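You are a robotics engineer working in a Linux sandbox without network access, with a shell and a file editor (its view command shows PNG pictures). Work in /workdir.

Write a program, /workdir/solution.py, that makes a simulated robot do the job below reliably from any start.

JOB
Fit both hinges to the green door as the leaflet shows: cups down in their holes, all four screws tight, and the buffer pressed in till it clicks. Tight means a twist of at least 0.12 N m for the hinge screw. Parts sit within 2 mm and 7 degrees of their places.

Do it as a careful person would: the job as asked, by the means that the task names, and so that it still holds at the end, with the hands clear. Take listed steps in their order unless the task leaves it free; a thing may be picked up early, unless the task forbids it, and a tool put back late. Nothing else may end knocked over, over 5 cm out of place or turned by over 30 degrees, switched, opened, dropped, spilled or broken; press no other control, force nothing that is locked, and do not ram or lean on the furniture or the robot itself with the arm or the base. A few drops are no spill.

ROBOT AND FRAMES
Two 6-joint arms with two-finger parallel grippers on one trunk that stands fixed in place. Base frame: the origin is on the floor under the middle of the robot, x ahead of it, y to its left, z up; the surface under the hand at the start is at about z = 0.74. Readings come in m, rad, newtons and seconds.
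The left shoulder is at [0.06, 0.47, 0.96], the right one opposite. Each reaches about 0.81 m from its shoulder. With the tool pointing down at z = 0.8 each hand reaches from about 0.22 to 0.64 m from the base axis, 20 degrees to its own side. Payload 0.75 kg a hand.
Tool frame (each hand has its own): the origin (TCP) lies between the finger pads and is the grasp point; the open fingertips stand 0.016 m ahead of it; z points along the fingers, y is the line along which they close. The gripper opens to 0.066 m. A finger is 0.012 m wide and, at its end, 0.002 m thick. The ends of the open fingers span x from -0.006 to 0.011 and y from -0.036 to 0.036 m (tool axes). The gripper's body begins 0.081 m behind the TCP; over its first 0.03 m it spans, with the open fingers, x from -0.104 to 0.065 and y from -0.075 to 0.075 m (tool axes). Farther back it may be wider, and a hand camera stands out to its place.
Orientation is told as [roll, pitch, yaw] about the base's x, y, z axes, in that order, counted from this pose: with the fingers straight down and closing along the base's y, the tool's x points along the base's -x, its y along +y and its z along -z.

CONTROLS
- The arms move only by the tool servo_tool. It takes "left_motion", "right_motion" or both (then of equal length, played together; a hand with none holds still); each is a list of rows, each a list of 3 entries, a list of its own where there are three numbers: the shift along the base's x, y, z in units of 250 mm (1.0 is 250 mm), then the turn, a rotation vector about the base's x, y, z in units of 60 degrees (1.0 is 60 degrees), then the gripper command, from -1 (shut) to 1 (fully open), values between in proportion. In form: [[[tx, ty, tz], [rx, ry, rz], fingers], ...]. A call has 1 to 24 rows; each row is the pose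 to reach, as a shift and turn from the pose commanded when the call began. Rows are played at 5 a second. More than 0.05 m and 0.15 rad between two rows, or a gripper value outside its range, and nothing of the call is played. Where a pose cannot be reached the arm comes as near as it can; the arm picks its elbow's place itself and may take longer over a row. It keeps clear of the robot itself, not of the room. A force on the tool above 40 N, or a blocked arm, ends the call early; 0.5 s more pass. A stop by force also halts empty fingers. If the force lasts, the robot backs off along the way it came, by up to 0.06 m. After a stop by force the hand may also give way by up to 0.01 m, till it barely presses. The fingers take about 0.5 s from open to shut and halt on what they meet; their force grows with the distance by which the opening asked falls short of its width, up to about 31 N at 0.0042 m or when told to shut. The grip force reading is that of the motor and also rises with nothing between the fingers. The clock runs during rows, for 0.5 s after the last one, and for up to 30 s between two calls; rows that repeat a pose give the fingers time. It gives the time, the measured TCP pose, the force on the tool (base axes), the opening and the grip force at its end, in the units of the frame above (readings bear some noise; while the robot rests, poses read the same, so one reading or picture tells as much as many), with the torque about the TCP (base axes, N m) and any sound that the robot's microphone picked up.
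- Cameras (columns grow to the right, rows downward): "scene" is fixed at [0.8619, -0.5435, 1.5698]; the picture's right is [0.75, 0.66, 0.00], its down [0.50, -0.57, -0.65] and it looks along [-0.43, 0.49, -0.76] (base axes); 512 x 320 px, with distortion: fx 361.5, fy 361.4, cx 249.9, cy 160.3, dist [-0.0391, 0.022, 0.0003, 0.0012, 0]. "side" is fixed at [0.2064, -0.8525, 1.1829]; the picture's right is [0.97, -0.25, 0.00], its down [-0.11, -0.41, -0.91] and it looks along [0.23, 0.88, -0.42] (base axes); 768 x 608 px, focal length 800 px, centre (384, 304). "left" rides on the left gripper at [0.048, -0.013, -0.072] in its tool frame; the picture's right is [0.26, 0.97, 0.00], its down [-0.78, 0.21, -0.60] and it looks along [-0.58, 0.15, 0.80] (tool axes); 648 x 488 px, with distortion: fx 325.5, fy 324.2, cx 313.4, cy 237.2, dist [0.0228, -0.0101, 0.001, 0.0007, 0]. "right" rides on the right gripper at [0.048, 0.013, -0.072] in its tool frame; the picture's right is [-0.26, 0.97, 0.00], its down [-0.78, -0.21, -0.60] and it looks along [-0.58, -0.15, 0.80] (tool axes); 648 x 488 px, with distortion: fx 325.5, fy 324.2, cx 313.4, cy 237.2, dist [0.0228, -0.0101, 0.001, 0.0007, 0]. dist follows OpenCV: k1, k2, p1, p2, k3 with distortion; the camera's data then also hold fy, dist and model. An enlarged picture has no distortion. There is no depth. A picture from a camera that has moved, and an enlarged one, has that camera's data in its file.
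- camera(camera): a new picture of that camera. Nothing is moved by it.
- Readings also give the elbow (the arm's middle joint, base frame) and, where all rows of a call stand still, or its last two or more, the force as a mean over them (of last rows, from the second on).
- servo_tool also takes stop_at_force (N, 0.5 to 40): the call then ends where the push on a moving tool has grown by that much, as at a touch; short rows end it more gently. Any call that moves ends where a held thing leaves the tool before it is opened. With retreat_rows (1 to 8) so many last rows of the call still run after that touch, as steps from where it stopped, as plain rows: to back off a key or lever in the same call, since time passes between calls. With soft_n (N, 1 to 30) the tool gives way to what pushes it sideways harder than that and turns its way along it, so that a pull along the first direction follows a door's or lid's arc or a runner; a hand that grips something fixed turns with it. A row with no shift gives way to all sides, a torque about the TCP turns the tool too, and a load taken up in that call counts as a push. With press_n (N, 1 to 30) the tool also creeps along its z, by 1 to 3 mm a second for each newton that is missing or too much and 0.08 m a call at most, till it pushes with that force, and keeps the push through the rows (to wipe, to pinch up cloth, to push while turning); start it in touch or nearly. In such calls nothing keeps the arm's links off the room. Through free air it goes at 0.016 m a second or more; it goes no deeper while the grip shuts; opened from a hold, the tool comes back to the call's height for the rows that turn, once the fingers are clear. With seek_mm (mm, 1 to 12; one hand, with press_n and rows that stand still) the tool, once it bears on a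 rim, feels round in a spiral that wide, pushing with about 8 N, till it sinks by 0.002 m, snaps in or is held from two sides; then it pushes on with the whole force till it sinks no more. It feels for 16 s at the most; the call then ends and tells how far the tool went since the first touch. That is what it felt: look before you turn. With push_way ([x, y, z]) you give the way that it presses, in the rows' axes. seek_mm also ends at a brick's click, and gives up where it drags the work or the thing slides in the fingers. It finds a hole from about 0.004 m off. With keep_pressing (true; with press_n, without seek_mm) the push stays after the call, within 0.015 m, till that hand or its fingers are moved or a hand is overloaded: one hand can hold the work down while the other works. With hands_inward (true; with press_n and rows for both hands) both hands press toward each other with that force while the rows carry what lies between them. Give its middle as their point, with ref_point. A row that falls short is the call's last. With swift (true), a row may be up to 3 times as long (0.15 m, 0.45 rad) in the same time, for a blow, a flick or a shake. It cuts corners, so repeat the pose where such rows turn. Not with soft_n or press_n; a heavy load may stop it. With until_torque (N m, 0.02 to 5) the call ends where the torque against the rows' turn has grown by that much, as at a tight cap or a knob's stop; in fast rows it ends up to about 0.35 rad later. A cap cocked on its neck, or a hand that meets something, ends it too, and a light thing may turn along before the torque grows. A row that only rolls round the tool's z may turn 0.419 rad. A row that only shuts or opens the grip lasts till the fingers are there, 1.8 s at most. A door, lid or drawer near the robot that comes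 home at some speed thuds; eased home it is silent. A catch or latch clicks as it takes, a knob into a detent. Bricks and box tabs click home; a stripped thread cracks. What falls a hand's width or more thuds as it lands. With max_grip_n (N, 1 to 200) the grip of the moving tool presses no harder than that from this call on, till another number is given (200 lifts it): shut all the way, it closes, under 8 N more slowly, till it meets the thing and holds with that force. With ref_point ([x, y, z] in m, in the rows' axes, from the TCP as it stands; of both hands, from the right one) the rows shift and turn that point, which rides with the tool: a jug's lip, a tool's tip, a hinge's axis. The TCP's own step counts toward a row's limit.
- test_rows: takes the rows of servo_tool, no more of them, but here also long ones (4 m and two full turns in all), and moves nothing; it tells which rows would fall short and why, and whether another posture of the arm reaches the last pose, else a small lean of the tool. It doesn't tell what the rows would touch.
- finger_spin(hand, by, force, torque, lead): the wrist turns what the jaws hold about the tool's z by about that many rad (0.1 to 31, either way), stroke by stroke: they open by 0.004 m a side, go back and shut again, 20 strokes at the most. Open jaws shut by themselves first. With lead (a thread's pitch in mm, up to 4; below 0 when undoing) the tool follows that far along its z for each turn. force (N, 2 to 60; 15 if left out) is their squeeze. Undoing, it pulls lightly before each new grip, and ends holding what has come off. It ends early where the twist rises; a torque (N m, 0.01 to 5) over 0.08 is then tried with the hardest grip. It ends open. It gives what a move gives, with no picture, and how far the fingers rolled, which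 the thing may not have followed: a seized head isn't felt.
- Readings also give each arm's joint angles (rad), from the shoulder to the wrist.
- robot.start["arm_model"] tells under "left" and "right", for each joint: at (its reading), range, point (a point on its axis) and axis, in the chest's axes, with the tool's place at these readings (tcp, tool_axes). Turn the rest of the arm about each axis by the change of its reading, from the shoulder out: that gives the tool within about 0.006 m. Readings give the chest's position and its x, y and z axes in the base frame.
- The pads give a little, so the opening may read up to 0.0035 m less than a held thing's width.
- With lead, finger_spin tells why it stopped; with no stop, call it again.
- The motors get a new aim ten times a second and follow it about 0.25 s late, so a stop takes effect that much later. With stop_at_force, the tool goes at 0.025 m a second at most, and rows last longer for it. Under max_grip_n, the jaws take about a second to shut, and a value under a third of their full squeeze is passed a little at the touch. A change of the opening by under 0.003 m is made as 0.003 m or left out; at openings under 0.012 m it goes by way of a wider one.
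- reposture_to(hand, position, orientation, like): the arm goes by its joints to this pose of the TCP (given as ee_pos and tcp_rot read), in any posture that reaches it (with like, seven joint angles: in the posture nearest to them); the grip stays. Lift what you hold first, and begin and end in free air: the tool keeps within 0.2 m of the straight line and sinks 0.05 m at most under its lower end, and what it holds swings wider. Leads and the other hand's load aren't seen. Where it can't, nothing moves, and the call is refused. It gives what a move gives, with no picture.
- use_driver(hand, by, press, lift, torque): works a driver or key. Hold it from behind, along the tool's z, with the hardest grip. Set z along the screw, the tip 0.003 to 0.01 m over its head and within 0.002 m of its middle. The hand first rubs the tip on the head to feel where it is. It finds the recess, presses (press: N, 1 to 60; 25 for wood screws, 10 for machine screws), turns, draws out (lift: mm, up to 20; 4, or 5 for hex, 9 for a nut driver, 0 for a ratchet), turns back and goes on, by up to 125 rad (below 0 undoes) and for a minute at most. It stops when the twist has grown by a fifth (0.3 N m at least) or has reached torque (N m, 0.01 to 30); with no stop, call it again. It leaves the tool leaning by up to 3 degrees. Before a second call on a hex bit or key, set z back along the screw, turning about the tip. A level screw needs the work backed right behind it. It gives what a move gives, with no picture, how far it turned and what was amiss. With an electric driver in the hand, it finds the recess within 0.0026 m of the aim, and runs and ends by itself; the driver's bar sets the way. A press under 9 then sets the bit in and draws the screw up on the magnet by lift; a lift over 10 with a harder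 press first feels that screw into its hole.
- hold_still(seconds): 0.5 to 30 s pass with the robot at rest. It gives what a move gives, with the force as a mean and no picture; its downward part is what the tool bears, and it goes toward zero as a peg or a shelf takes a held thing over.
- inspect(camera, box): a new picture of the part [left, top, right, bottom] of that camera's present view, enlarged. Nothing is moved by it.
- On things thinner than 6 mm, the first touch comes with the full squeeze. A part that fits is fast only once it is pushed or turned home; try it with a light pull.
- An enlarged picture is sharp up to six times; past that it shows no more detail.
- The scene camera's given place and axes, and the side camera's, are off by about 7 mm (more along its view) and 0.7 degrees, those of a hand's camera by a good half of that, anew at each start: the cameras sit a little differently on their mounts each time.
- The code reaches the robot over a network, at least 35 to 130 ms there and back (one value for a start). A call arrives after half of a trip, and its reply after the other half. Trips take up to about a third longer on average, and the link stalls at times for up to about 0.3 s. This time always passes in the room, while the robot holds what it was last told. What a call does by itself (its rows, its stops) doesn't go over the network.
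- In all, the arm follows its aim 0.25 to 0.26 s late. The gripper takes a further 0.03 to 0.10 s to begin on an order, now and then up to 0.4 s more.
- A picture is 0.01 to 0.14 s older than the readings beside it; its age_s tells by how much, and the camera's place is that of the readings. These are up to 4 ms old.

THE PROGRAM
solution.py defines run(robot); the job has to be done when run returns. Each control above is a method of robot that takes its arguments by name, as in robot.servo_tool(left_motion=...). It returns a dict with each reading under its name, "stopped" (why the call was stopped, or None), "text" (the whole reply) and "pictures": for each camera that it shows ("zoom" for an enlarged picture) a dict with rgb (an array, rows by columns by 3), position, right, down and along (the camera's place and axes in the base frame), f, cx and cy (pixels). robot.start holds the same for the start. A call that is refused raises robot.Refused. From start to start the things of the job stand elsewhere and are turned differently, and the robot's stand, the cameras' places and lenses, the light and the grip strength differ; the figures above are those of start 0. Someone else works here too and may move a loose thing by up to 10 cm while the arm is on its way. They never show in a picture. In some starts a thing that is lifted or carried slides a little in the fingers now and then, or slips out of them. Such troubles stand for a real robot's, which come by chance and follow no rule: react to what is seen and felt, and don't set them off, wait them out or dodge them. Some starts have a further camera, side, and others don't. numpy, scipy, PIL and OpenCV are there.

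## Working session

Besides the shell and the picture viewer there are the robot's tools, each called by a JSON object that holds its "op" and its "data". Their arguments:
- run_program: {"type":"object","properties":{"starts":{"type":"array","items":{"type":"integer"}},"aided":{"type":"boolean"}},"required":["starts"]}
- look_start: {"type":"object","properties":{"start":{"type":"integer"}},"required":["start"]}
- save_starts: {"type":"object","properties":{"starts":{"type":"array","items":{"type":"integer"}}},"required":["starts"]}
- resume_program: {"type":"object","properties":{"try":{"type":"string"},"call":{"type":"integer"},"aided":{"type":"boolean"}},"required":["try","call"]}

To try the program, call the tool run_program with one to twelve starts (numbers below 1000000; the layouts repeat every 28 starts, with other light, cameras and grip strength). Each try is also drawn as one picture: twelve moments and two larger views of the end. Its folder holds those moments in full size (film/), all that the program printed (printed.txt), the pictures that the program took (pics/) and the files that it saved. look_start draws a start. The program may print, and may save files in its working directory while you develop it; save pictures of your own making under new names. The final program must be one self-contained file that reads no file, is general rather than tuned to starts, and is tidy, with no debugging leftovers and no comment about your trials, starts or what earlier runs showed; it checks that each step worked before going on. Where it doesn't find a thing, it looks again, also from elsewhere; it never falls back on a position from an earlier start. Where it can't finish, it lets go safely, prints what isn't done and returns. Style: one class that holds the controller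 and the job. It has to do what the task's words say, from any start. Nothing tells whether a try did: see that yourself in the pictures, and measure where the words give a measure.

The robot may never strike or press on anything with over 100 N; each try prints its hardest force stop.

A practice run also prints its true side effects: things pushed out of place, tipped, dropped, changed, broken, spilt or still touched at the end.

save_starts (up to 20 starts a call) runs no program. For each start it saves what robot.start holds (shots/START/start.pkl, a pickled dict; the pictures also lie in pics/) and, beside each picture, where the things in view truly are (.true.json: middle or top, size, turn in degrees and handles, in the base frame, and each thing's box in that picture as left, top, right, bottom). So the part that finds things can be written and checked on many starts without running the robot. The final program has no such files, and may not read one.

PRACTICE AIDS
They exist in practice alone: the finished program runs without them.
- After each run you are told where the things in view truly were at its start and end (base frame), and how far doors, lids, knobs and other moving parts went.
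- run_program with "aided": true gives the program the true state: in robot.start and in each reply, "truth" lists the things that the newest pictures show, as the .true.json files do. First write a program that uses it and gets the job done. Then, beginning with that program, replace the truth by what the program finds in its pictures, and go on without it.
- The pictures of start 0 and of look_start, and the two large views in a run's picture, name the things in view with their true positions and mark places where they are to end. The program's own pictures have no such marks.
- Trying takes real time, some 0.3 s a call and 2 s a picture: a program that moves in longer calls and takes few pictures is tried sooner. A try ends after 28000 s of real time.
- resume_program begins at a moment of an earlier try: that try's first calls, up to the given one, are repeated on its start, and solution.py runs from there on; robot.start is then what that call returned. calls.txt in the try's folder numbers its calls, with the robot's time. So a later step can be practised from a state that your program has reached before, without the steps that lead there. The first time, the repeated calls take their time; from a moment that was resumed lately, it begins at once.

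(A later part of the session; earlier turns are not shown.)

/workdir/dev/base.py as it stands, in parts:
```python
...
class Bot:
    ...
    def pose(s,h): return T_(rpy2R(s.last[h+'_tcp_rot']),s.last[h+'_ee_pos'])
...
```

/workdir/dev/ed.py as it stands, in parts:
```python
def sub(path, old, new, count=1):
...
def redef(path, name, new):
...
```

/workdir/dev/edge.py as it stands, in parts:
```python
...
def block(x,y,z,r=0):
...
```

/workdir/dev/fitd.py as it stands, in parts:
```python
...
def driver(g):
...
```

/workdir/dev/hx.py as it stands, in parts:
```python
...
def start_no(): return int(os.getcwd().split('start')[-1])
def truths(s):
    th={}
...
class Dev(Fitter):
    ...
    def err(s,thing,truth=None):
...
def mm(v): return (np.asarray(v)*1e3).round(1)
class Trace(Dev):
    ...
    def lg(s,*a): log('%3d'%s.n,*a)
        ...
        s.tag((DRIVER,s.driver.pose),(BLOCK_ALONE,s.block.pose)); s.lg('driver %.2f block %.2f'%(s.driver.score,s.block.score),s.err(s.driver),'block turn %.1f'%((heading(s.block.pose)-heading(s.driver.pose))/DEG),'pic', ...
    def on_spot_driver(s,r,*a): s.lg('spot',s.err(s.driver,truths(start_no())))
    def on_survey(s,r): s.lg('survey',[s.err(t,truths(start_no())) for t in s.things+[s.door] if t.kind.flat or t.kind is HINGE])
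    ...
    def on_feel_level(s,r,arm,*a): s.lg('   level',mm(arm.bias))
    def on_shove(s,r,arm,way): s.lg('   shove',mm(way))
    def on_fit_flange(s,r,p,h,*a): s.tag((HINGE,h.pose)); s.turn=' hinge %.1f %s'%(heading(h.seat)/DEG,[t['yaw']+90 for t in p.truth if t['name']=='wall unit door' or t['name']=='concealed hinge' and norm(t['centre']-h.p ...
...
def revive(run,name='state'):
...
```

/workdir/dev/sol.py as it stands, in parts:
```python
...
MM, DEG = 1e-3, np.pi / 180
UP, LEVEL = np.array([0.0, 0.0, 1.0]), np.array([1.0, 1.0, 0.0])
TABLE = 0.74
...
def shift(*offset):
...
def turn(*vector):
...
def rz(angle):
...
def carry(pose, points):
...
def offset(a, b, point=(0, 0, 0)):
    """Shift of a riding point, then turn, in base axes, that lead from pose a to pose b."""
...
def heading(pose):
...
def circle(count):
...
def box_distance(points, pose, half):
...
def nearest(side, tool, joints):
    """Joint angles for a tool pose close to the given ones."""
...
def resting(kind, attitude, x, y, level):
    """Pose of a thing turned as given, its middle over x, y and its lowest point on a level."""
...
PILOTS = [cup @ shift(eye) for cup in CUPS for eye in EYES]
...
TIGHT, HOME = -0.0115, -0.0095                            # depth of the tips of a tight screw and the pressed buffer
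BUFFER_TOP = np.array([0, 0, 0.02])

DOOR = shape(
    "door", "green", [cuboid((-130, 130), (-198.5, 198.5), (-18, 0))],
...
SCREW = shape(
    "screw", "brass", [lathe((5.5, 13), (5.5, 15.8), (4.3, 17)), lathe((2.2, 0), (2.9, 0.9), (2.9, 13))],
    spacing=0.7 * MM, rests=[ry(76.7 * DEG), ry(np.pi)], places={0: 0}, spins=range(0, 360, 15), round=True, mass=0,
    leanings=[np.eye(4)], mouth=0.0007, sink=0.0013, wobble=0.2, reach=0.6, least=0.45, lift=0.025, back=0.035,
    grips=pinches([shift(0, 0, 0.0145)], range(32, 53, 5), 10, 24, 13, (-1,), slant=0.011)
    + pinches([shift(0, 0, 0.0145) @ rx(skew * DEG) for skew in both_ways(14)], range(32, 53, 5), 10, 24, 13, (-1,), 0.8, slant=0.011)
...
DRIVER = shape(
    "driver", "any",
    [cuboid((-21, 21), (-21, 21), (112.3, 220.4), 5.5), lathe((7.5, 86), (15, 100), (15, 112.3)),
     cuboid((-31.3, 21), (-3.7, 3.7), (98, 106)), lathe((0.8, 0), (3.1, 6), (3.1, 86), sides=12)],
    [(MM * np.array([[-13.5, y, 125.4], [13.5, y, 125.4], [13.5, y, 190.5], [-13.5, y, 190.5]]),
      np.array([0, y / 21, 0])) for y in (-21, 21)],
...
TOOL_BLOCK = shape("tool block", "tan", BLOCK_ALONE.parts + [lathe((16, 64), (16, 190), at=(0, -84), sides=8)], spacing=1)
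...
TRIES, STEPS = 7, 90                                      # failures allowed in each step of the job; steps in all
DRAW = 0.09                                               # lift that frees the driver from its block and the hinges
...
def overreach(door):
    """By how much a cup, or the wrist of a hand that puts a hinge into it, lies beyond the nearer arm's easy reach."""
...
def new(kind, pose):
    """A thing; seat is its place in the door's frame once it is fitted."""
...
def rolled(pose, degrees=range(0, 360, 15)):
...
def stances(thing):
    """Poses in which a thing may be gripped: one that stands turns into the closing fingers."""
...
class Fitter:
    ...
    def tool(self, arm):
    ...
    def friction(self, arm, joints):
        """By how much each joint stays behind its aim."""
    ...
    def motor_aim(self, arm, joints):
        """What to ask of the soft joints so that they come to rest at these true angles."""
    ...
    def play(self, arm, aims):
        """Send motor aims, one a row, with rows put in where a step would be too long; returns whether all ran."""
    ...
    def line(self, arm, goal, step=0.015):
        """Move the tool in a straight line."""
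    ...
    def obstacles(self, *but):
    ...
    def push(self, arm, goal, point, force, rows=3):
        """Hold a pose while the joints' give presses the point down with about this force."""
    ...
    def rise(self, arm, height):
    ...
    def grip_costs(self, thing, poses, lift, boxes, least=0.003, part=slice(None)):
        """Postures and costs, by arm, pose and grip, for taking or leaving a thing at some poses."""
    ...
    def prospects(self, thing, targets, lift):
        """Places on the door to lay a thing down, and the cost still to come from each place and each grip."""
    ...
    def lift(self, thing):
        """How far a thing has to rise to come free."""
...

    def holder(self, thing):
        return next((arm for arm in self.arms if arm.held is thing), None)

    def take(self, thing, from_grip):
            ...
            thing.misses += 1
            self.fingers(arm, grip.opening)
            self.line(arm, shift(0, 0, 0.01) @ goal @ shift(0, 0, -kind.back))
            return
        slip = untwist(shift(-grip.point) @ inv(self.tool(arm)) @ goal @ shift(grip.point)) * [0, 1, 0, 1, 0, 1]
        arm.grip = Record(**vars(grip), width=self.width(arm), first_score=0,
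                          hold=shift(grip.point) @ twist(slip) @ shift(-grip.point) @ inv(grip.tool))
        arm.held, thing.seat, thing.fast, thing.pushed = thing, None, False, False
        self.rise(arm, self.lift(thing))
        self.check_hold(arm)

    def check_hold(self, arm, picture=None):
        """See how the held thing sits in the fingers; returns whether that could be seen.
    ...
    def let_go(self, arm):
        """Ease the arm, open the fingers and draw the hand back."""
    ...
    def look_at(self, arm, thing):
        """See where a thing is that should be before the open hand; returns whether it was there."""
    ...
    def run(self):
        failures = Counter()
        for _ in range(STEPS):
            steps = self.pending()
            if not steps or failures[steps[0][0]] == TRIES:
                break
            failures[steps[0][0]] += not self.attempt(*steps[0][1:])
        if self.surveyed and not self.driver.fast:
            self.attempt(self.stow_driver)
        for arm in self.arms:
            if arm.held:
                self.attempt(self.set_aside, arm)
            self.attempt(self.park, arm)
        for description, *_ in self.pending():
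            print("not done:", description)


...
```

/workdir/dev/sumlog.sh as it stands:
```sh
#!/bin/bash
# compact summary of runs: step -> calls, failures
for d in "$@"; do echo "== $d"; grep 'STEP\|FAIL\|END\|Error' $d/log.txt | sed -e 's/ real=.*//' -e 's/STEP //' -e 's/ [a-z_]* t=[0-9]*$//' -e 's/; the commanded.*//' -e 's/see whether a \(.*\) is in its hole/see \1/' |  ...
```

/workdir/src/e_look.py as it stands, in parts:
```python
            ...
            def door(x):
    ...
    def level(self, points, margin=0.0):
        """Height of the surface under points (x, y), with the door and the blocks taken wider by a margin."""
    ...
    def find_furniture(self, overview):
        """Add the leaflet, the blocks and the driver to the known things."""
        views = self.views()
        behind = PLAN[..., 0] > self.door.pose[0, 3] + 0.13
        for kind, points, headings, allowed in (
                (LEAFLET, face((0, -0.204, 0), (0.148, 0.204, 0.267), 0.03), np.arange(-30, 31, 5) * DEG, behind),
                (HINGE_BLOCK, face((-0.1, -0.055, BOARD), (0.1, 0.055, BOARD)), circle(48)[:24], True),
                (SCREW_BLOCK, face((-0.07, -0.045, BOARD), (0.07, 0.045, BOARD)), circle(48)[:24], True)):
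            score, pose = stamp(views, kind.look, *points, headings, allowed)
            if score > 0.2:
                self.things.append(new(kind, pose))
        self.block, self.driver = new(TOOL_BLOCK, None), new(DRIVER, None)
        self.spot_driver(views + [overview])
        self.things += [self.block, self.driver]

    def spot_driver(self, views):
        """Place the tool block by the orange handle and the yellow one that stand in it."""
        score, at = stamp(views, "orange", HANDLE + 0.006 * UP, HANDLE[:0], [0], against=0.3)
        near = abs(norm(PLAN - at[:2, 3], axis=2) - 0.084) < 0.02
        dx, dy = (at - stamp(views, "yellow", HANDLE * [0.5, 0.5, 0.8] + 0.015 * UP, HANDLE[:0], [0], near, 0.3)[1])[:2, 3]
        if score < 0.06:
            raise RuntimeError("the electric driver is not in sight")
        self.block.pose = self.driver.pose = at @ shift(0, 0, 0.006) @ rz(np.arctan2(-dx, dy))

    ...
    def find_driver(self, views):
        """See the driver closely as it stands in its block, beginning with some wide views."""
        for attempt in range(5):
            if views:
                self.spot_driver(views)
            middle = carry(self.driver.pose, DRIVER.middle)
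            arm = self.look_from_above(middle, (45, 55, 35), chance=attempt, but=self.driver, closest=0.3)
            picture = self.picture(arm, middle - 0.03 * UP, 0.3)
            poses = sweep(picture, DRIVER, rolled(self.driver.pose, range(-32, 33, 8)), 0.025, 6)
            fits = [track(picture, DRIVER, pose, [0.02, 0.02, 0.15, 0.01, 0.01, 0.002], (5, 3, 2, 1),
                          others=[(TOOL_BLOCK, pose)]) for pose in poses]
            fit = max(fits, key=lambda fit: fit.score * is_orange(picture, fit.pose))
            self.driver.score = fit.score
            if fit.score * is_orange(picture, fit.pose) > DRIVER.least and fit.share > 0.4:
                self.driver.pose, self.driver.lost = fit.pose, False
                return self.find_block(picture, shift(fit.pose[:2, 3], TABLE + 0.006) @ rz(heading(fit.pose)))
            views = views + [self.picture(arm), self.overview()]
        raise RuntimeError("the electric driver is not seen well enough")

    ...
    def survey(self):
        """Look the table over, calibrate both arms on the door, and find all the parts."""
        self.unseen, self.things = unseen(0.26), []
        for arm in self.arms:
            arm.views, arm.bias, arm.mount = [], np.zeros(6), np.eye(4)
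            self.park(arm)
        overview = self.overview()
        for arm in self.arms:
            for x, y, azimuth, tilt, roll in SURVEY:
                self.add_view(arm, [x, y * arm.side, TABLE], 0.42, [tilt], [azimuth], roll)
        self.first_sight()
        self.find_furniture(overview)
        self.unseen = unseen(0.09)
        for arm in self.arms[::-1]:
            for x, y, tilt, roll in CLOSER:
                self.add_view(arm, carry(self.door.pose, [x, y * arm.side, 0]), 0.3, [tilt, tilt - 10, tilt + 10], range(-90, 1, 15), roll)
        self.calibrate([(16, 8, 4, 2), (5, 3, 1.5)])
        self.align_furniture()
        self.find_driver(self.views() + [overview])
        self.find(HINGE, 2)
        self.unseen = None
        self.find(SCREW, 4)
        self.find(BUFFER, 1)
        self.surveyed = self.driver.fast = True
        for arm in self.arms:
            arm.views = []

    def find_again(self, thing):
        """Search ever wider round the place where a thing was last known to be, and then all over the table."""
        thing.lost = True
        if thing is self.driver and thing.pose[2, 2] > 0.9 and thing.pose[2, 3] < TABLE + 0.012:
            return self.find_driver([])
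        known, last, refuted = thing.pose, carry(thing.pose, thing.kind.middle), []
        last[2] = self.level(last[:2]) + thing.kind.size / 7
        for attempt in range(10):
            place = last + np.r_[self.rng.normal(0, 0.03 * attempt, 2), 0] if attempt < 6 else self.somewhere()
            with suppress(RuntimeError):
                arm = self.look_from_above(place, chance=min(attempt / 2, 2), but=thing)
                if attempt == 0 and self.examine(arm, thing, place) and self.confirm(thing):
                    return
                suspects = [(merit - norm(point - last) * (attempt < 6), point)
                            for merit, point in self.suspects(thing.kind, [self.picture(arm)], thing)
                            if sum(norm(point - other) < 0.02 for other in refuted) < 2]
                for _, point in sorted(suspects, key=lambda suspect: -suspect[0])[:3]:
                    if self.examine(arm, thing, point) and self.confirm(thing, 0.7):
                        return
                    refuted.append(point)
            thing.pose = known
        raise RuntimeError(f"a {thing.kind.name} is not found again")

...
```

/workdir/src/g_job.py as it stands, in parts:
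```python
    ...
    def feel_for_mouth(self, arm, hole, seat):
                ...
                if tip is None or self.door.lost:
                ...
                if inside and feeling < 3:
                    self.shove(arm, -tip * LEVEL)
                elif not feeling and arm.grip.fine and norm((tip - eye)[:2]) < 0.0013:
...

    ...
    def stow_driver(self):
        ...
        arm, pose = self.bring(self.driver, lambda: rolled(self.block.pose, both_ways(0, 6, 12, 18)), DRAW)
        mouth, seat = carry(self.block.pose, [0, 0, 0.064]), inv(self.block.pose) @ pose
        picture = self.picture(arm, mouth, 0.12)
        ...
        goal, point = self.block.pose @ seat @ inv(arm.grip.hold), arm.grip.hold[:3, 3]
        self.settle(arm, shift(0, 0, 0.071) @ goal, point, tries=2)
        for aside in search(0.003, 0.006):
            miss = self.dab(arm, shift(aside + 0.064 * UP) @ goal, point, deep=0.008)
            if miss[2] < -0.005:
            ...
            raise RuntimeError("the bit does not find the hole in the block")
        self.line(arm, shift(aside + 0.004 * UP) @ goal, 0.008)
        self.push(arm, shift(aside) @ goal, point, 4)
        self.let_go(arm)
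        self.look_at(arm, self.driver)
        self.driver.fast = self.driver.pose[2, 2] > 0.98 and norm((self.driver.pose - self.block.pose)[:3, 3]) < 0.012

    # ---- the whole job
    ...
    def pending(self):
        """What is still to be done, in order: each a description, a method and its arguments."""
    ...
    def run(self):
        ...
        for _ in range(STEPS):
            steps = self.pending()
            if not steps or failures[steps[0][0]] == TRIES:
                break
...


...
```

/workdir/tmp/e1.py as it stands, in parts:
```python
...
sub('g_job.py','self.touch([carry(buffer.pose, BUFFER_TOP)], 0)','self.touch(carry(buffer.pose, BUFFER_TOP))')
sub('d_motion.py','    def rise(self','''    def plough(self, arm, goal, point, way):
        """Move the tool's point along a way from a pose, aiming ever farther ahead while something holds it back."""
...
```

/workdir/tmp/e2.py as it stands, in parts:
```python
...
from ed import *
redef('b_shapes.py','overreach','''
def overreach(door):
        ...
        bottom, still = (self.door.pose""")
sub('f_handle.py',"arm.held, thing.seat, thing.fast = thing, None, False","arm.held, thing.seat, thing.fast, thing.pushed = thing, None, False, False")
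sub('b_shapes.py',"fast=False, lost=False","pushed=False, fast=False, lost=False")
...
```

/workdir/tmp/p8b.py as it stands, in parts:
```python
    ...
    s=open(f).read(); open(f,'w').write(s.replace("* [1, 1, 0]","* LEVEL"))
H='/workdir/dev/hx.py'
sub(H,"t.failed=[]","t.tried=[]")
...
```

```bash
cd /workdir && cp -r src tmp/src_ctx11 && cat dev/ed.py && cat dev/exp_whole.py && cat build.sh && awk '$1>=300 && $1<=340' runs/053_start46/log.txt | cut -c1-200 | tail -32
```

```text
def sub(path, old, new, count=1):
    path='/workdir/src/'+path.removesuffix('.py')+'.py' if not path.startswith('/') else path
    s=open(path).read()
    assert s.count(old)>=1, (path, old)
    open(path,'w').write(s.replace(old,new,count))
def redef(path, name, new):
    "replace a method or function (by name) with new text"
    import re
    path=path if path.startswith('/') else '/workdir/src/'+path.removesuffix('.py')+'.py'; L=open(path).read().split('\n')
    i=next(k for k,l in enumerate(L) if re.match(r'\s*def '+name+r'\(',l)); ind=len(L[i])-len(L[i].lstrip())
    j=i+1
    while j<len(L) and (not L[j].strip() or len(L[j])-len(L[j].lstrip())>ind): j+=1
    while not L[j-1].strip(): j-=1
    open(path,'w').write('\n'.join(L[:i]+(new.strip('\n').split('\n') if new.strip() else [])+L[j+(not new.strip()):]))
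from hx import *
def run(robot):
    sol.TRIES=4; sol.STEPS=50; F=Trace(robot)
    try: F.run()
    except Exception: log(traceback.format_exc()[-1200:])
    log('END',[s[0] for s in F.pending()],F.n,'calls','real %.0f'%(time.time()-F.t0),F.readings['t']); F.flush(); F.dump()
#!/bin/bash
cd /workdir; cat src/[a-z]_*.py > dev/sol.py
306    shut w 9.4
308 hold True 0.53 w 9.4 [ -0.3 -11.9  -0.1] [ 1.4 -0.2 -0.4]  pic 72
311 hold True 0.63 w 9.4 [ -1.6 -11.3  -0.3] [ 1.5 -0.7 -0.3]  pic 73
312 door True 0.70 [506.3   0.1] 0.35 hinge 0.1 [0.0, 0.0] pic 74
315    dab [-1.9  2.6 -2.6] deep 0 
316    dab [ 1.6 -2.6 -0.6] deep 0 
317    dab [ 3.5 -1.4  2.8] deep 0.004 
318 hold True 0.53 w 10.1 [-2.5 -1.  -0.3] [ 1.3 -0.7 -0.9]  pic 75
318 door False 0.00 [502.7   1.2] 0.35 hinge 0.1 [0.0, 0.0] pic 75
318 door False 0.00 [502.7   1.2] 0.35 hinge 0.1 [0.0, 0.0] pic 75
318 tip [-11.8  -1.7   0. ] ([0.592, 0.136, 0.767], 18)
319    dab [-2.4  0.8 -1.2] deep 0 
320    dab [0.4 1.2 0.6] deep 0 
321 hold True 0.59 w 10.1 [-2.9 -5.3 -0.5] [ 1.3 -0.9 -0.9]  pic 76
321 door True 0.71 [506.1   0.8] 0.61 hinge 0.7 [0.0, 0.0] pic 76
321 tip [ 0.8 -0.7  5.8] ([0.604, 0.138, 0.773], 6)
322 FAIL the screw left the fingers | ('stopped in row 8 (left hand): the held thing left the tool; the commanded pose is now the measured one', 0.0, 0.0659)
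323 STEP see whether a screw is in its hole look_again t=742 real=685
325 take_aim False
327 door True 0.61 [506.5  -3.5] -0.12 hinge 5.4 [4.0, -1.0] pic 77
327 stands False 0.00 [0. 0.] [0. 0. 0.] ([0.571, 0.157, 0.766], 180) pic 77
329 door True 0.65 [505.9  -1.9] -0.38 hinge 5.1 [4.0, -1.0] pic 78
329 stands False 0.00 [0. 0.] [0. 0. 0.] ([0.571, 0.157, 0.766], 180) pic 78
329 STEP set screw 4 stand t=752 real=696
331 examine screw [604. 135. 761.] False 0.30
333 examine screw [570. 160. 761.] True 0.92
333 FAIL no grip brings the screw to its place | 
334 STEP set screw 4 stand t=764 real=711
336 examine screw [569. 159. 761.] True 0.76
336 FAIL no grip brings the screw to its place | 
337 STEP set screw 4 park t=771 real=718
339 STEP set screw 4 park t=778 real=723
```

```bash
cd /workdir && cat tmp/t2.py; cat dev/t4.py | head -40
```

```text
import sys; sys.path.insert(0,'/workdir/dev')
from hx import *
F=revive('049_start53')
print(mm(overreach(F.door.pose)))
for t in F.things: print(t.kind.name,mm(t.pose[:3,3]),'%.0f'%(heading(t.pose)/DEG),t.pose[2,:3].round(2),t.seat is not None)
h=[t for t in F.things if t.kind is HINGE and t.seat is None][0]
tg=[F.door.pose@CUPS[1]]
d=F.grip_costs(h,np.array(tg),HINGE.lift,F.obstacles(h))[1].min(1); print([(a,k,round(d[a,k],1)) for a in (0,1) for k,g in enumerate(HINGE.grips) if g.fine and np.isfinite(d[a,k])])
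pl,fp,fg=F.prospects(h,tg,HINGE.lift); print(len(pl),np.isfinite(fp).sum(),fp.min(),np.isfinite(fg).sum(1))
poses,extra=stances(h)
for least in (.003,0,-.003):
    c=F.grip_costs(h,poses,HINGE.lift,F.obstacles(h),least)[1]; print(least,np.isfinite(c).sum((1,2)),np.isfinite(c+fg[:,None]).sum((1,2)))
from t3 import *
for s in range(28):
    F=world(s)
    for t in F.things:
        if t.kind in (SCREW,BUFFER,HINGE):
          for flip in ((0,) if t.kind is HINGE else (0,1)):
            m=carry(t.pose,t.kind.middle); T=shift(m)@rz(np.pi*flip)@shift(-m)@t.pose
            pose=canonical(t.kind,T); c=F.grip_costs(t,pose[None],F.lift(t),F.obstacles(t))[1]
            if not np.isfinite(c).any():
                c0=F.grip_costs(t,pose[None],F.lift(t),None)[1]; c1=F.grip_costs(t,pose[None],F.lift(t),[(shift(9,9,9),np.ones(3))])[1]
                near=min((min(box_distance(carry(T,t.kind.hull),o.pose@b,h).min() for b,h in o.kind.boxes),o.kind.name) for o in F.things+[F.door] if o is not t)
                print(s,t.kind.name,flip,(m*1e3).round(),'tip az %.0f'%(np.arctan2(-T[1,2],-T[0,2])/DEG),'ik %.1f table %.1f'%(c0.min(),c1.min()),'%.0f %s'%(near[0]*1e3,near[1]))
```

```bash
cd /workdir && cat > dev/t5.py <<'E'
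"recoverability map of a loose screw round the hinges"
import sys; sys.path.insert(0,'/workdir/dev')
from hx import *
F=revive(sys.argv[1] if len(sys.argv)>1 else '053_start46')
print(mm(F.door.pose[:3,3]),mm(overreach(F.door.pose)))
s=[t for t in F.things if t.kind is SCREW and t.seat is None]
t=min(s,key=lambda t:abs(t.pose[0,3]-.57)+abs(t.pose[1,3]-.157))
F.things=[o for o in F.things if o is t or o.kind is not SCREW or o.seat is not None]
tg=rolled(F.door.pose@PILOTS[3])
t.pose=shift(.3,0,.76)
pl,fp,fg=F.prospects(t,tg,SCREW.lift)
print('finite grips',np.isfinite(fg).sum(1),len(SCREW.grips),'upside',fg[:,-4:])
xs=np.arange(.05,.2001,.01)
for name,atts in (('lying',[rz(a)@SCREW.rests[0] for a in circle(4)+.3]),('head',[SCREW.rests[1]])):
  print(name,'x=',(xs*1e3).round())
  for y in np.arange(.04,.2001,.015):
    row=''
    for x in xs:
        p=carry(F.door.pose,[x,y,0]); ok=n=0
        for A in atts:
            t.pose=resting(SCREW,A,*p[:2],F.level(p[:2]))
            if min(box_distance(carry(t.pose,SCREW.hull),*b).min() for b in F.obstacles(t))<-.0015: continue
            n+=1; poses,extra=stances(t)
            c=F.grip_costs(t,poses[::2],SCREW.lift,F.obstacles(t),-.003)[1]+fg[:,None]
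            ok+=np.isfinite(c).any()
        row+=' %d/%d'%(ok,n) if n else '  . '
    print('%4d'%(y*1e3),row)
E
time python dev/t5.py
```

```text
[505.9  -1.9 758.3] -25.8
finite grips [128 128] 147 upside [[ inf 5.16  inf  inf]
 [ inf 5.33  inf  inf]]
lying x= [ 50.  60.  70.  80.  90. 100. 110. 120. 130. 140. 150. 160. 170. 180. 190. 200.]
  40  4/4 4/4 4/4 4/4 4/4 4/4 4/4 4/4 4/4 0/4 0/4 0/4 0/4 0/4 0/4 0/2
  55  4/4 4/4 4/4 4/4 4/4 4/4 4/4 4/4 4/4 0/4 0/4 0/4 0/4 0/4 0/4  . 
  70  4/4 4/4 4/4 4/4 4/4 4/4 4/4 4/4  .  0/4 0/4 0/4 0/4 0/4 0/2  . 
  84  4/4 4/4 4/4 4/4 3/3 3/3 4/4 4/4  .  0/4 0/4 0/4 0/4 0/4  .   . 
 100  4/4 4/4 4/4 4/4 4/4  .   .  0/4 4/4 0/4 0/4 0/4 0/4 0/4  .   . 
 114  4/4 4/4 4/4 4/4  .   .   .   .   .  0/4 0/4 0/4 0/4 0/2  .   . 
 130  4/4 4/4 4/4 4/4 4/4  .   .  3/3  .  0/4 0/4 1/4 0/4  .   .   . 
 145  4/4 4/4 4/4 4/4 4/4 4/4 4/4 4/4 4/4 0/4 0/4 4/4 0/2  .   .   . 
 160  4/4 4/4 4/4 4/4 4/4 4/4 4/4 4/4 4/4 0/4 0/4 4/4  .   .   .   . 
 175  4/4 4/4 4/4 4/4 4/4 4/4 4/4 4/4  .  0/4 4/4 4/4  .   .   .   . 
 190  4/4 4/4 4/4 4/4 4/4 4/4 4/4 4/4 4/4 0/4 4/4 2/2  .   .   .   . 
head x= [ 50.  60.  70.  80.  90. 100. 110. 120. 130. 140. 150. 160. 170. 180. 190. 200.]
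  40  1/1 1/1 1/1 1/1 1/1 1/1 0/1 0/1 1/1 0/1 0/1 0/1 0/1 0/1 0/1 0/1
  55  1/1 1/1 1/1 1/1 1/1 1/1 1/1 0/1 0/1 0/1 0/1 0/1 0/1 0/1 0/1  . 
  70  1/1 1/1 1/1 1/1 1/1 1/1 0/1 0/1  .  0/1 0/1 0/1 0/1 0/1 0/1  . 
  84  1/1 1/1 1/1 1/1 1/1  .  1/1 1/1  .  0/1 0/1 0/1 0/1 0/1  .   . 
 100  1/1 1/1 1/1 1/1 1/1  .   .  0/1 1/1 0/1 0/1 0/1 0/1 0/1  .   . 
 114  1/1 1/1 1/1 1/1  .   .   .   .   .  0/1 0/1 0/1 0/1  .   .   . 
 130  1/1 1/1 1/1 1/1 1/1  .   .  1/1  .  0/1 0/1 0/1 0/1  .   .   . 
 145  1/1 1/1 1/1 1/1 1/1 1/1 1/1 1/1 1/1 0/1 0/1 0/1 0/1  .   .   . 
 160  1/1 1/1 1/1 1/1 1/1 1/1 1/1 1/1 1/1 0/1 0/1 0/1  .   .   .   . 
 175  1/1 1/1 1/1 1/1 1/1 1/1 1/1 1/1  .  0/1 0/1 0/1  .   .   .   . 
 190  1/1 1/1 1/1 1/1 1/1 1/1 1/1 1/1 1/1 0/1 0/1  .   .   .   .   . 
real	0m35.787s
user	0m34.423s
sys	0m0.574s
```

```bash
cd /workdir && python - <<'E'
import sys; sys.path.insert(0,'/workdir/dev')
from ed import *
redef('d_motion','shove','''
    def shove(self, arm, goal):
        """Move the tool to a pose that is a few mm away, without drawing back first."""
        joints = self.joints(arm)
        step = nearest(arm.side, goal, joints) - joints
        aim = self.motor_aim(arm, joints + step)
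        self.play(arm, [aim] + [aim + np.clip(step / 0.002, -1, 1) * self.friction(arm, joints)] * 3)
''')
sub('g_job','self.shove(arm, -tip * LEVEL)','self.shove(arm, shift(-tip * LEVEL) @ self.tool(arm))')
sub('f_handle','''        self.rise(arm, self.lift(thing))
        self.check_hold(arm)
''','''        if self.in_block(thing):
            self.draw_out(arm)
        else:
            self.rise(arm, self.lift(thing))
        self.check_hold(arm)

    def draw_out(self, arm):
        """Draw the held driver out of its block in short steps, lest a lagging joint cock it in the hole."""
        start, mouth, height, stuck = self.tool(arm), shift(carry(self.block.pose, MOUTH)), 0, 0
        with suppress(RuntimeError):
            for _ in range(20):
                lean = turn(2 * DEG * bool(stuck) * carry(rz(2.2 * stuck), [1, 0, 0]))
                self.shove(arm, mouth @ lean @ inv(mouth) @ shift(0, 0, height + 0.012) @ start)
                gain = self.tool(arm)[2, 3] - start[2, 3] - height
                height, stuck = height + gain, stuck + (gain < 0.004)
                if height > MOUTH[2]:
                    return self.rise(arm, DRAW - height)
        if arm.held:
            self.let_go(arm)
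        self.driver.lost = True
        raise RuntimeError("the driver sticks in its block")
''')
sub('f_handle','''    def holder(self, thing):''','''    def in_block(self, thing):
        return thing is self.driver and thing.pose[2, 2] > 0.9 and norm((thing.pose - self.block.pose)[:2, 3]) < 0.03

    def holder(self, thing):''')
sub('b_shapes','BUFFER_TOP = np.array([0, 0, 0.02])\n','BUFFER_TOP = np.array([0, 0, 0.02])\nMOUTH = np.array([0, 0, 0.064])                           # of the driver\'s hole, in the tool block\'s frame\n')
sub('e_look','''        if thing is self.driver and thing.pose[2, 2] > 0.9 and thing.pose[2, 3] < TABLE + 0.012:
            return self.find_driver([])
''','''        if self.in_block(thing):
            thing.pose = shift(self.block.pose[:3, 3]) @ rz(heading(thing.pose))
            with suppress(RuntimeError):
                return self.find_driver([])
''')
sub('e_look','''        self.block, self.driver = new(TOOL_BLOCK, None), new(DRIVER, None)
        self.spot_driver(views + [overview])
''','''        pose = self.spot_driver(views + [overview])
        self.block, self.driver = new(TOOL_BLOCK, pose), new(DRIVER, pose)
''')
sub('e_look','"""Place the tool block by the orange handle and the yellow one that stand in it."""','"""The tool block\'s pose by the orange handle and the yellow one that stand in it."""')
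sub('e_look','self.block.pose = self.driver.pose = at @ shift','return at @ shift')
sub('e_look','''            if views:
                self.spot_driver(views)
''','''            if views:
                self.driver.pose = self.spot_driver(views)
''')
sub('g_job','mouth, seat = carry(self.block.pose, [0, 0, 0.064]), inv','mouth, seat = carry(self.block.pose, MOUTH), inv')
sub('g_job','shift(0, 0, 0.071) @ goal','shift(MOUTH + 0.007 * UP) @ goal')
sub('g_job','shift(aside + 0.064 * UP) @ goal','shift(aside + MOUTH) @ goal')
sub('g_job','''        self.line(arm, shift(aside + 0.004 * UP) @ goal, 0.008)
        self.push(arm, shift(aside) @ goal, point, 4)
        self.let_go(arm)
        self.look_at(arm, self.driver)
        self.driver.fast = self.driver.pose[2, 2] > 0.98 and norm((self.driver.pose - self.block.pose)[:3, 3]) < 0.012
''','''        with suppress(RuntimeError):                      # where the shaft binds, it slides down once it is let go
            self.line(arm, shift(aside + 0.004 * UP) @ goal, 0.008)
            self.push(arm, shift(aside) @ goal, point, 4)
        if arm.held:
            self.let_go(arm)
        self.driver.pose = shift(self.block.pose[:3, 3]) @ rz(heading(pose))
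        self.look_at(arm, self.driver)
        self.driver.fast = self.in_block(self.driver) and self.driver.pose[2, 3] < self.block.pose[2, 3] + 0.012
        if not self.driver.fast:
            raise RuntimeError("the driver does not stand in its block")
''')
sub('g_job','''            steps = self.pending()
            if not steps or failures[steps[0][0]] == TRIES:''','''            steps = [step for step in self.pending() if failures[step[0]] < TRIES or step[1] != self.stow_driver]
            if not steps or failures[steps[0][0]] == TRIES:''')
sub('/workdir/dev/hx.py',"def on_shove(s,r,arm,way): s.lg('   shove',mm(way))","def on_shove(s,r,arm,goal): s.lg('   shove',mm(offset(goal,s.tool(arm))))")
sub('/workdir/dev/hx.py',"def on_spot_driver(s,r,*a): s.lg('spot',s.err(s.driver,truths(start_no())))","def on_spot_driver(s,r,*a): s.lg('spot',mm(r[:2,3]))")
E
grep -n "look_at(arm, self.driver)" -B3 -A3 src/g_job.py | head -20; ./build.sh; python -c "
import sys; sys.path.insert(0,'/workdir/dev'); import hx"; sed -i 's/sol.TRIES=4; sol.STEPS=50/sol.TRIES=5; sol.STEPS=60/' dev/exp_whole.py; cp dev/exp_whole.py dev/exp.py; cat solution.py
```

```text
359-        if arm.held:
360-            self.let_go(arm)
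361-        self.driver.pose = shift(self.block.pose[:3, 3]) @ rz(heading(pose))
362:        self.look_at(arm, self.driver)
363-        self.driver.fast = self.in_block(self.driver) and self.driver.pose[2, 3] < self.block.pose[2, 3] + 0.012
364-        if not self.driver.fast:
365-            raise RuntimeError("the driver does not stand in its block")
import sys; sys.path.insert(0,'/workdir/dev')
exec(open('/workdir/dev/exp.py').read())
```

```bash
cd /workdir && python - <<'E'
import sys; sys.path.insert(0,'/workdir/dev')
from ed import *
sub('g_job','''        self.driver.fast = self.in_block(self.driver) and self.driver.pose[2, 3] < self.block.pose[2, 3] + 0.012
        if not self.driver.fast:
            raise RuntimeError("the driver does not stand in its block")
''','''        if not self.stowed():
            raise RuntimeError("the driver does not stand in its block")

    def stowed(self):
        return self.in_block(self.driver) and not (self.driver.lost or self.holder(self.driver))
''')
sub('g_job','        if not self.driver.fast:\n            work.append','        if not self.stowed():\n            work.append')
sub('g_job','if self.surveyed and not self.driver.fast:','if self.surveyed and not self.stowed():')
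sub('e_look','self.surveyed = self.driver.fast = True','self.surveyed = True')
E
grep -n "driver.fast" src/*.py; ./build.sh
```

```text
(no output)
```

{"op": "run_program", "data": {"starts": [52,54,55,79], "aided": true}}

```text
start 52: the program ran to its end; ended at 2557 s after 956 calls; force stops 0; side effects: none; picture: runs/055_start52/film.png
truly, at the start (base frame, m): concealed hinge middle [0.682, 0.311, 0.783], turned 100.0 degrees; concealed hinge middle [0.38, 0.41, 0.762], turned -2.0 degrees; hinge screw middle [0.392, -0.414, 0.744], turned -137.0 degrees; hinge screw middle [0.546, -0.449, 0.744], turned -136.0 degrees; hinge screw middle [0.573, -0.229, 0.744], turned -149.0 degrees; hinge screw middle [0.333, -0.17, 0.744], turned 149.0 degrees; door buffer middle [0.354, -0.393, 0.748], turned 47.0 degrees; screw block middle [0.445, -0.3, 0.749], turned -90.0 degrees; wall unit door middle [0.505, 0.0, 0.749], turned -90.0 degrees; electric cross screwdriver middle [0.69, -0.25, 0.899], turned -90.0 degrees; cross screwdriver middle [0.692, -0.333, 0.841], turned -90.0 degrees; way bar (green end pushed in: it drives in; red: o middle [0.686, -0.25, 0.848], slid to 0.005 (shut -0.005, open 0.005); electric cross screwdriver shaft middle [0.691, -0.25, 0.795], turned to -0.0 degrees (shut 0.0, open 360.0); tool block middle [0.692, -0.292, 0.775], turned -90.0 degrees
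truly, at the end (base frame, m): concealed hinge middle [0.617, -0.112, 0.789], turned -91.0 degrees; concealed hinge middle [0.615, 0.118, 0.789], turned -88.0 degrees; hinge screw middle [0.604, -0.089, 0.755], turned 50.0 degrees; hinge screw middle [0.602, 0.141, 0.755], turned 14.0 degrees; hinge screw middle [0.603, 0.093, 0.755], turned -80.0 degrees; hinge screw middle [0.605, -0.137, 0.755], turned 94.0 degrees; door buffer middle [0.401, 0.001, 0.758], turned -87.0 degrees; screw block middle [0.445, -0.3, 0.749], turned -90.0 degrees; hinge block middle [0.513, 0.346, 0.749], turned -96.0 degrees
truly, parts that move: way bar (green end pushed in: it drives in; red: o slides from -5 (shut) to 5 (open) mm: 5 at the start, 5 to 5 on the way, 5 at the end; electric cross screwdriver shaft turns from 0 (shut) to 360 (open) degrees: -0 at the start, -8019.1 to -0 on the way, -8018.8 at the end

start 54: the program ran to its end; ended at 1466 s after 668 calls; force stops 0; side effects: none; picture: runs/055_start54/film.png
truly, at the start (base frame, m): concealed hinge middle [0.419, 0.519, 0.762], turned 27.0 degrees; concealed hinge middle [0.666, 0.317, 0.783], turned 47.0 degrees; hinge screw middle [0.437, -0.175, 0.744], turned 180.0 degrees; hinge screw middle [0.443, -0.329, 0.744], turned -163.0 degrees; hinge screw middle [0.541, -0.18, 0.744], turned 146.0 degrees; hinge screw middle [0.344, -0.057, 0.744], turned -138.0 degrees; door buffer middle [0.351, 0.03, 0.748], turned -179.0 degrees; screw block middle [0.445, -0.25, 0.749], turned -90.0 degrees; electric cross screwdriver middle [0.627, -0.263, 0.899], turned -68.0 degrees; wall unit door middle [0.505, 0.05, 0.749], turned -90.0 degrees; way bar (green end pushed in: it drives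 in; red: o middle [0.622, -0.264, 0.848], slid to 0.005 (shut -0.005, open 0.005); electric cross screwdriver shaft middle [0.627, -0.262, 0.795], turned to -0.0 degrees (shut 0.0, open 360.0); hinge block middle [0.496, 0.377, 0.749], turned -86.0 degrees; cross screwdriver middle [0.659, -0.34, 0.841], turned -68.0 degrees; tool block middle [0.644, -0.302, 0.775], turned -68.0 degrees
truly, at the end (base frame, m): concealed hinge middle [0.619, 0.166, 0.789], turned -91.0 degrees; concealed hinge middle [0.619, -0.065, 0.789], turned -90.0 degrees; hinge screw middle [0.607, -0.088, 0.755], turned 120.0 degrees; hinge screw middle [0.607, -0.04, 0.755], turned 100.0 degrees; hinge screw middle [0.607, 0.142, 0.755], turned 69.0 degrees; hinge screw middle [0.607, 0.19, 0.755], turned 46.0 degrees; door buffer middle [0.404, 0.051, 0.758], turned -143.0 degrees; hinge block middle [0.496, 0.377, 0.749], turned -86.0 degrees; screw block middle [0.445, -0.25, 0.749], turned -90.0 degrees
truly, parts that move: way bar (green end pushed in: it drives in; red: o slides from -5 (shut) to 5 (open) mm: 5 at the start, 5 to 5 on the way, 5 at the end; electric cross screwdriver shaft turns from 0 (shut) to 360 (open) degrees: -0 at the start, -15831.3 to -0 on the way, -15830.8 at the end

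start 55: the program ran to its end; ended at 1695 s after 827 calls; force stops 0; side effects: none; picture: runs/055_start55/film.png
truly, at the start (base frame, m): concealed hinge middle [0.462, 0.446, 0.783], turned -120.0 degrees; concealed hinge middle [0.561, 0.472, 0.783], turned -172.0 degrees; hinge screw middle [0.365, -0.182, 0.744], turned -52.0 degrees; hinge screw middle [0.598, -0.228, 0.744], turned -122.0 degrees; hinge screw middle [0.345, -0.132, 0.744], turned -150.0 degrees; hinge screw middle [0.606, -0.181, 0.744], turned -121.0 degrees; door buffer middle [0.534, -0.335, 0.748], turned 109.0 degrees; wall unit door middle [0.505, 0.05, 0.749], turned -90.0 degrees; hinge block middle [0.515, 0.36, 0.749], turned -90.0 degrees; screw block middle [0.445, -0.25, 0.749], turned -90.0 degrees; electric cross screwdriver middle [0.687, -0.252, 0.899], turned -73.0 degrees; way bar (green end pushed in: it drives in; red: o middle [0.682, -0.253, 0.848], slid to 0.005 (shut -0.005, open 0.005)
truly, at the end (base frame, m): concealed hinge middle [0.619, -0.065, 0.789], turned -89.0 degrees; concealed hinge middle [0.619, 0.165, 0.789], turned -91.0 degrees; hinge screw middle [0.606, -0.041, 0.755], turned 82.0 degrees; hinge screw middle [0.606, -0.089, 0.755], turned 142.0 degrees; hinge screw middle [0.607, 0.189, 0.755], turned 89.0 degrees; hinge screw middle [0.607, 0.141, 0.755], turned 48.0 degrees; door buffer middle [0.404, 0.051, 0.758], turned 6.0 degrees; screw block middle [0.445, -0.25, 0.749], turned -90.0 degrees; hinge block middle [0.515, 0.36, 0.749], turned -90.0 degrees
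truly, parts that move: way bar (green end pushed in: it drives in; red: o slides from -5 (shut) to 5 (open) mm: 5 at the start, 5 to 5 on the way, 5 at the end; electric cross screwdriver shaft turns from 0 (shut) to 360 (open) degrees: -0 at the start, -11220.2 to 0.4 on the way, -11220 at the end

start 79: the program ran to its end; ended at 1536 s after 721 calls; force stops 0; side effects: none; picture: runs/055_start79/film.png
truly, at the start (base frame, m): concealed hinge middle [0.476, 0.471, 0.783], turned 99.0 degrees; concealed hinge middle [0.634, 0.47, 0.783], turned 108.0 degrees; hinge screw middle [0.338, -0.116, 0.744], turned -156.0 degrees; hinge screw middle [0.352, 0.114, 0.744], turned 63.0 degrees; hinge screw middle [0.391, -0.359, 0.744], turned -120.0 degrees; hinge screw middle [0.55, -0.195, 0.744], turned 128.0 degrees; door buffer middle [0.417, -0.176, 0.748], turned 44.0 degrees; wall unit door middle [0.505, 0.05, 0.749], turned -90.0 degrees; screw block middle [0.445, -0.25, 0.749], turned -90.0 degrees; hinge block middle [0.515, 0.36, 0.749], turned -90.0 degrees
truly, at the end (base frame, m): concealed hinge middle [0.617, 0.164, 0.789], turned -89.0 degrees; concealed hinge middle [0.618, -0.066, 0.789], turned -90.0 degrees; hinge screw middle [0.605, 0.189, 0.755], turned -19.0 degrees; hinge screw middle [0.605, 0.141, 0.755], turned 72.0 degrees; hinge screw middle [0.605, -0.041, 0.755], turned 70.0 degrees; hinge screw middle [0.606, -0.089, 0.755], turned -91.0 degrees; door buffer middle [0.402, 0.049, 0.758], turned -39.0 degrees; screw block middle [0.445, -0.25, 0.749], turned -90.0 degrees; hinge block middle [0.515, 0.36, 0.749], turned -90.0 degrees
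truly, parts that move: way bar (green end pushed in: it drives in; red: o slides from -5 (shut) to 5 (open) mm: 5 at the start, 5 to 5 on the way, 5 at the end; electric cross screwdriver shaft turns from 0 (shut) to 360 (open) degrees: -0 at the start, -8105.5 to 0.1 on the way, -8105.5 at the end
```

```bash
cd /workdir; cat > dev/fails.sh <<'E'
#!/bin/bash
# one line per run: failures and the end state
for r in "$@"; do dev/sumlog.sh $r | tr '|' '\n' | grep '==\|FAIL\|END\|Error' | cut -c1-130 | tr '\n' '|' | sed 's/  */ /g; s/FAIL //g; s/runs\///'; echo; done
E
chmod +x dev/fails.sh; dev/fails.sh runs/055*; cat dev/ins.sh; dev/sumlog.sh runs/055* | cut -c1-1200
```

```text
== 055_start52|109 the hinge left the fingers |135 the hinge left the fingers |180 the hinge left the fingers |242 a hinge is not found again |428 the cup does not find its hole |471 the screw left the fingers |479 no grip brings the screw to its place |759 the right arm was stopped: stopped in row 6 (right hand): the arm was blocked|787 the driver left the fingers |END [] 956 calls real 2851 2557.4|
== 055_start54|443 the screw has not gone down |END [] 668 calls real 1579 1466.4|
== 055_start55|155 the hinge does not sit right |224 the screw left the fingers |454 the screw does not find its hole |576 the screw has not gone down |746 the buffer left the fingers |END [] 827 calls real 1847 1695.1|
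== 055_start79|173 the cup does not find its hole |242 the cup does not find its hole |END [] 721 calls real 1669 1536.3|
#!/bin/bash
# compact view of the insertions
for d in "$@"; do echo "== $d"; awk '/STEP/{sub(/ real.*/,"");sub(/STEP /,"");printf "\n%s:",$0;next} /FAIL/{sub(/\|.*/,"");printf " <%s>",$0;next} / tip /{gsub(/[\[\](),]/," ");printf " | %s %s %s(%s,%s)",$3,$4,$5,substr($8,4),$9;next} /press_on/{printf " on"} /shove/{printf " sh"} /ROUGH/{if(!r)printf " R";r=1;next} / hold /{r=0} /stands/{printf " stands=%s",$3} /grip .* fine/{printf " g%s%s",substr($4,1,1),$8} /Trace|Error/{print}' $d/log.txt; echo; done
== runs/055_start52
 0 find the parts and the tools| 76 fit hinge 1|109 FAIL the hinge left the fingers | ('stopped in row 4 (right hand): the held thing left the tool|110 fit hinge 1|135 FAIL the hinge left the fingers | ('stopped in row 5 (right hand): the held thing left the tool|136 fit hinge 1|180 FAIL the hinge left the fingers | ('stopped in row 19 (right hand): the held thing left the tool|181 fit hinge 1|242 FAIL a hinge is not found again | |243 fit hinge 1|310 fit hinge 2|428 FAIL the cup does not find its hole | |429 fit hinge 2|458 set screw 3|471 FAIL the screw left the fingers | ('stopped in row 18 (right hand): the held thing left the tool|472 set screw 3|479 FAIL no grip brings the screw to its place | |480 set screw 3|550 set screw 1|580 set screw 4|643 set screw 2|681 tighten screw 1|720 tighten screw 2|738 tighten screw 3|758 tighten screw 4|759 FAIL the right arm was stopped: stopped in row 6 (right hand): the arm was blocked|760 tighten screw 4|787 FAIL the driver left the fingers | ('stopped in row 14 (left hand): the held thing left the tool|788 tighten screw 4|866 put the driver back|905 set the buffer|937 press the buffer in|952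 |952 |END [] 956 calls real 2851 2557.4|
== runs/055_start54
 0 find the parts and the tools| 76 fit hinge 1|130 fit hinge 2|185 set screw 3|245 set screw 1|294 set screw 4|344 set screw 2|396 tighten screw 1|443 FAIL the screw has not gone down | |444 see screw|456 tighten screw 1|483 tighten screw 2|501 tighten screw 3|542 tighten screw 4|561 put the driver back|598 set the buffer|649 press the buffer in|666 |668 |END [] 668 calls real 1579 1466.4|
== runs/055_start55
 0 find the parts and the tools| 69 fit hinge 1|123 fit hinge 2|155 FAIL the hinge does not sit right | |156 fit hinge 2|189 set screw 3|224 FAIL the screw left the fingers | ('stopped in row 13 (left hand): the held thing left the tool|225 set screw 3|259 set screw 1|314 set screw 4|454 FAIL the screw does not find its hole | |455 set screw 4|481 set screw 2|533 tighten screw 1|576 FAIL the screw has not gone down | |577 see screw|591 tighten screw 1|619 tighten screw 2|636 tighten screw 3|678 tighten screw 4|697 put the driver back|733 set the buffer|746 FAIL the buffer left the fingers | ('stopped in row 8 (right hand): the held thing left the tool|747 set the buffer|811 press the buffer in|825 |827 |END [] 827 calls real 1847 1695.1|
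== runs/055_start79
 0 find the parts and the tools| 81 fit hinge 1|173 FAIL the cup does not find its hole | |174 fit hinge 1|242 FAIL the cup does not find its hole | |243 fit hinge 1|279 fit hinge 2|314 set screw 3|361 set screw 1|432 set screw 4|463 set screw 2|493 tighten screw 1|535 tighten screw 2|556 tighten screw 3|600 tighten screw 4|619 put the driver back|652 set the buffer|703 press the buffer in|719 |721 |END [] 721 calls real 1669 1536.3|
```

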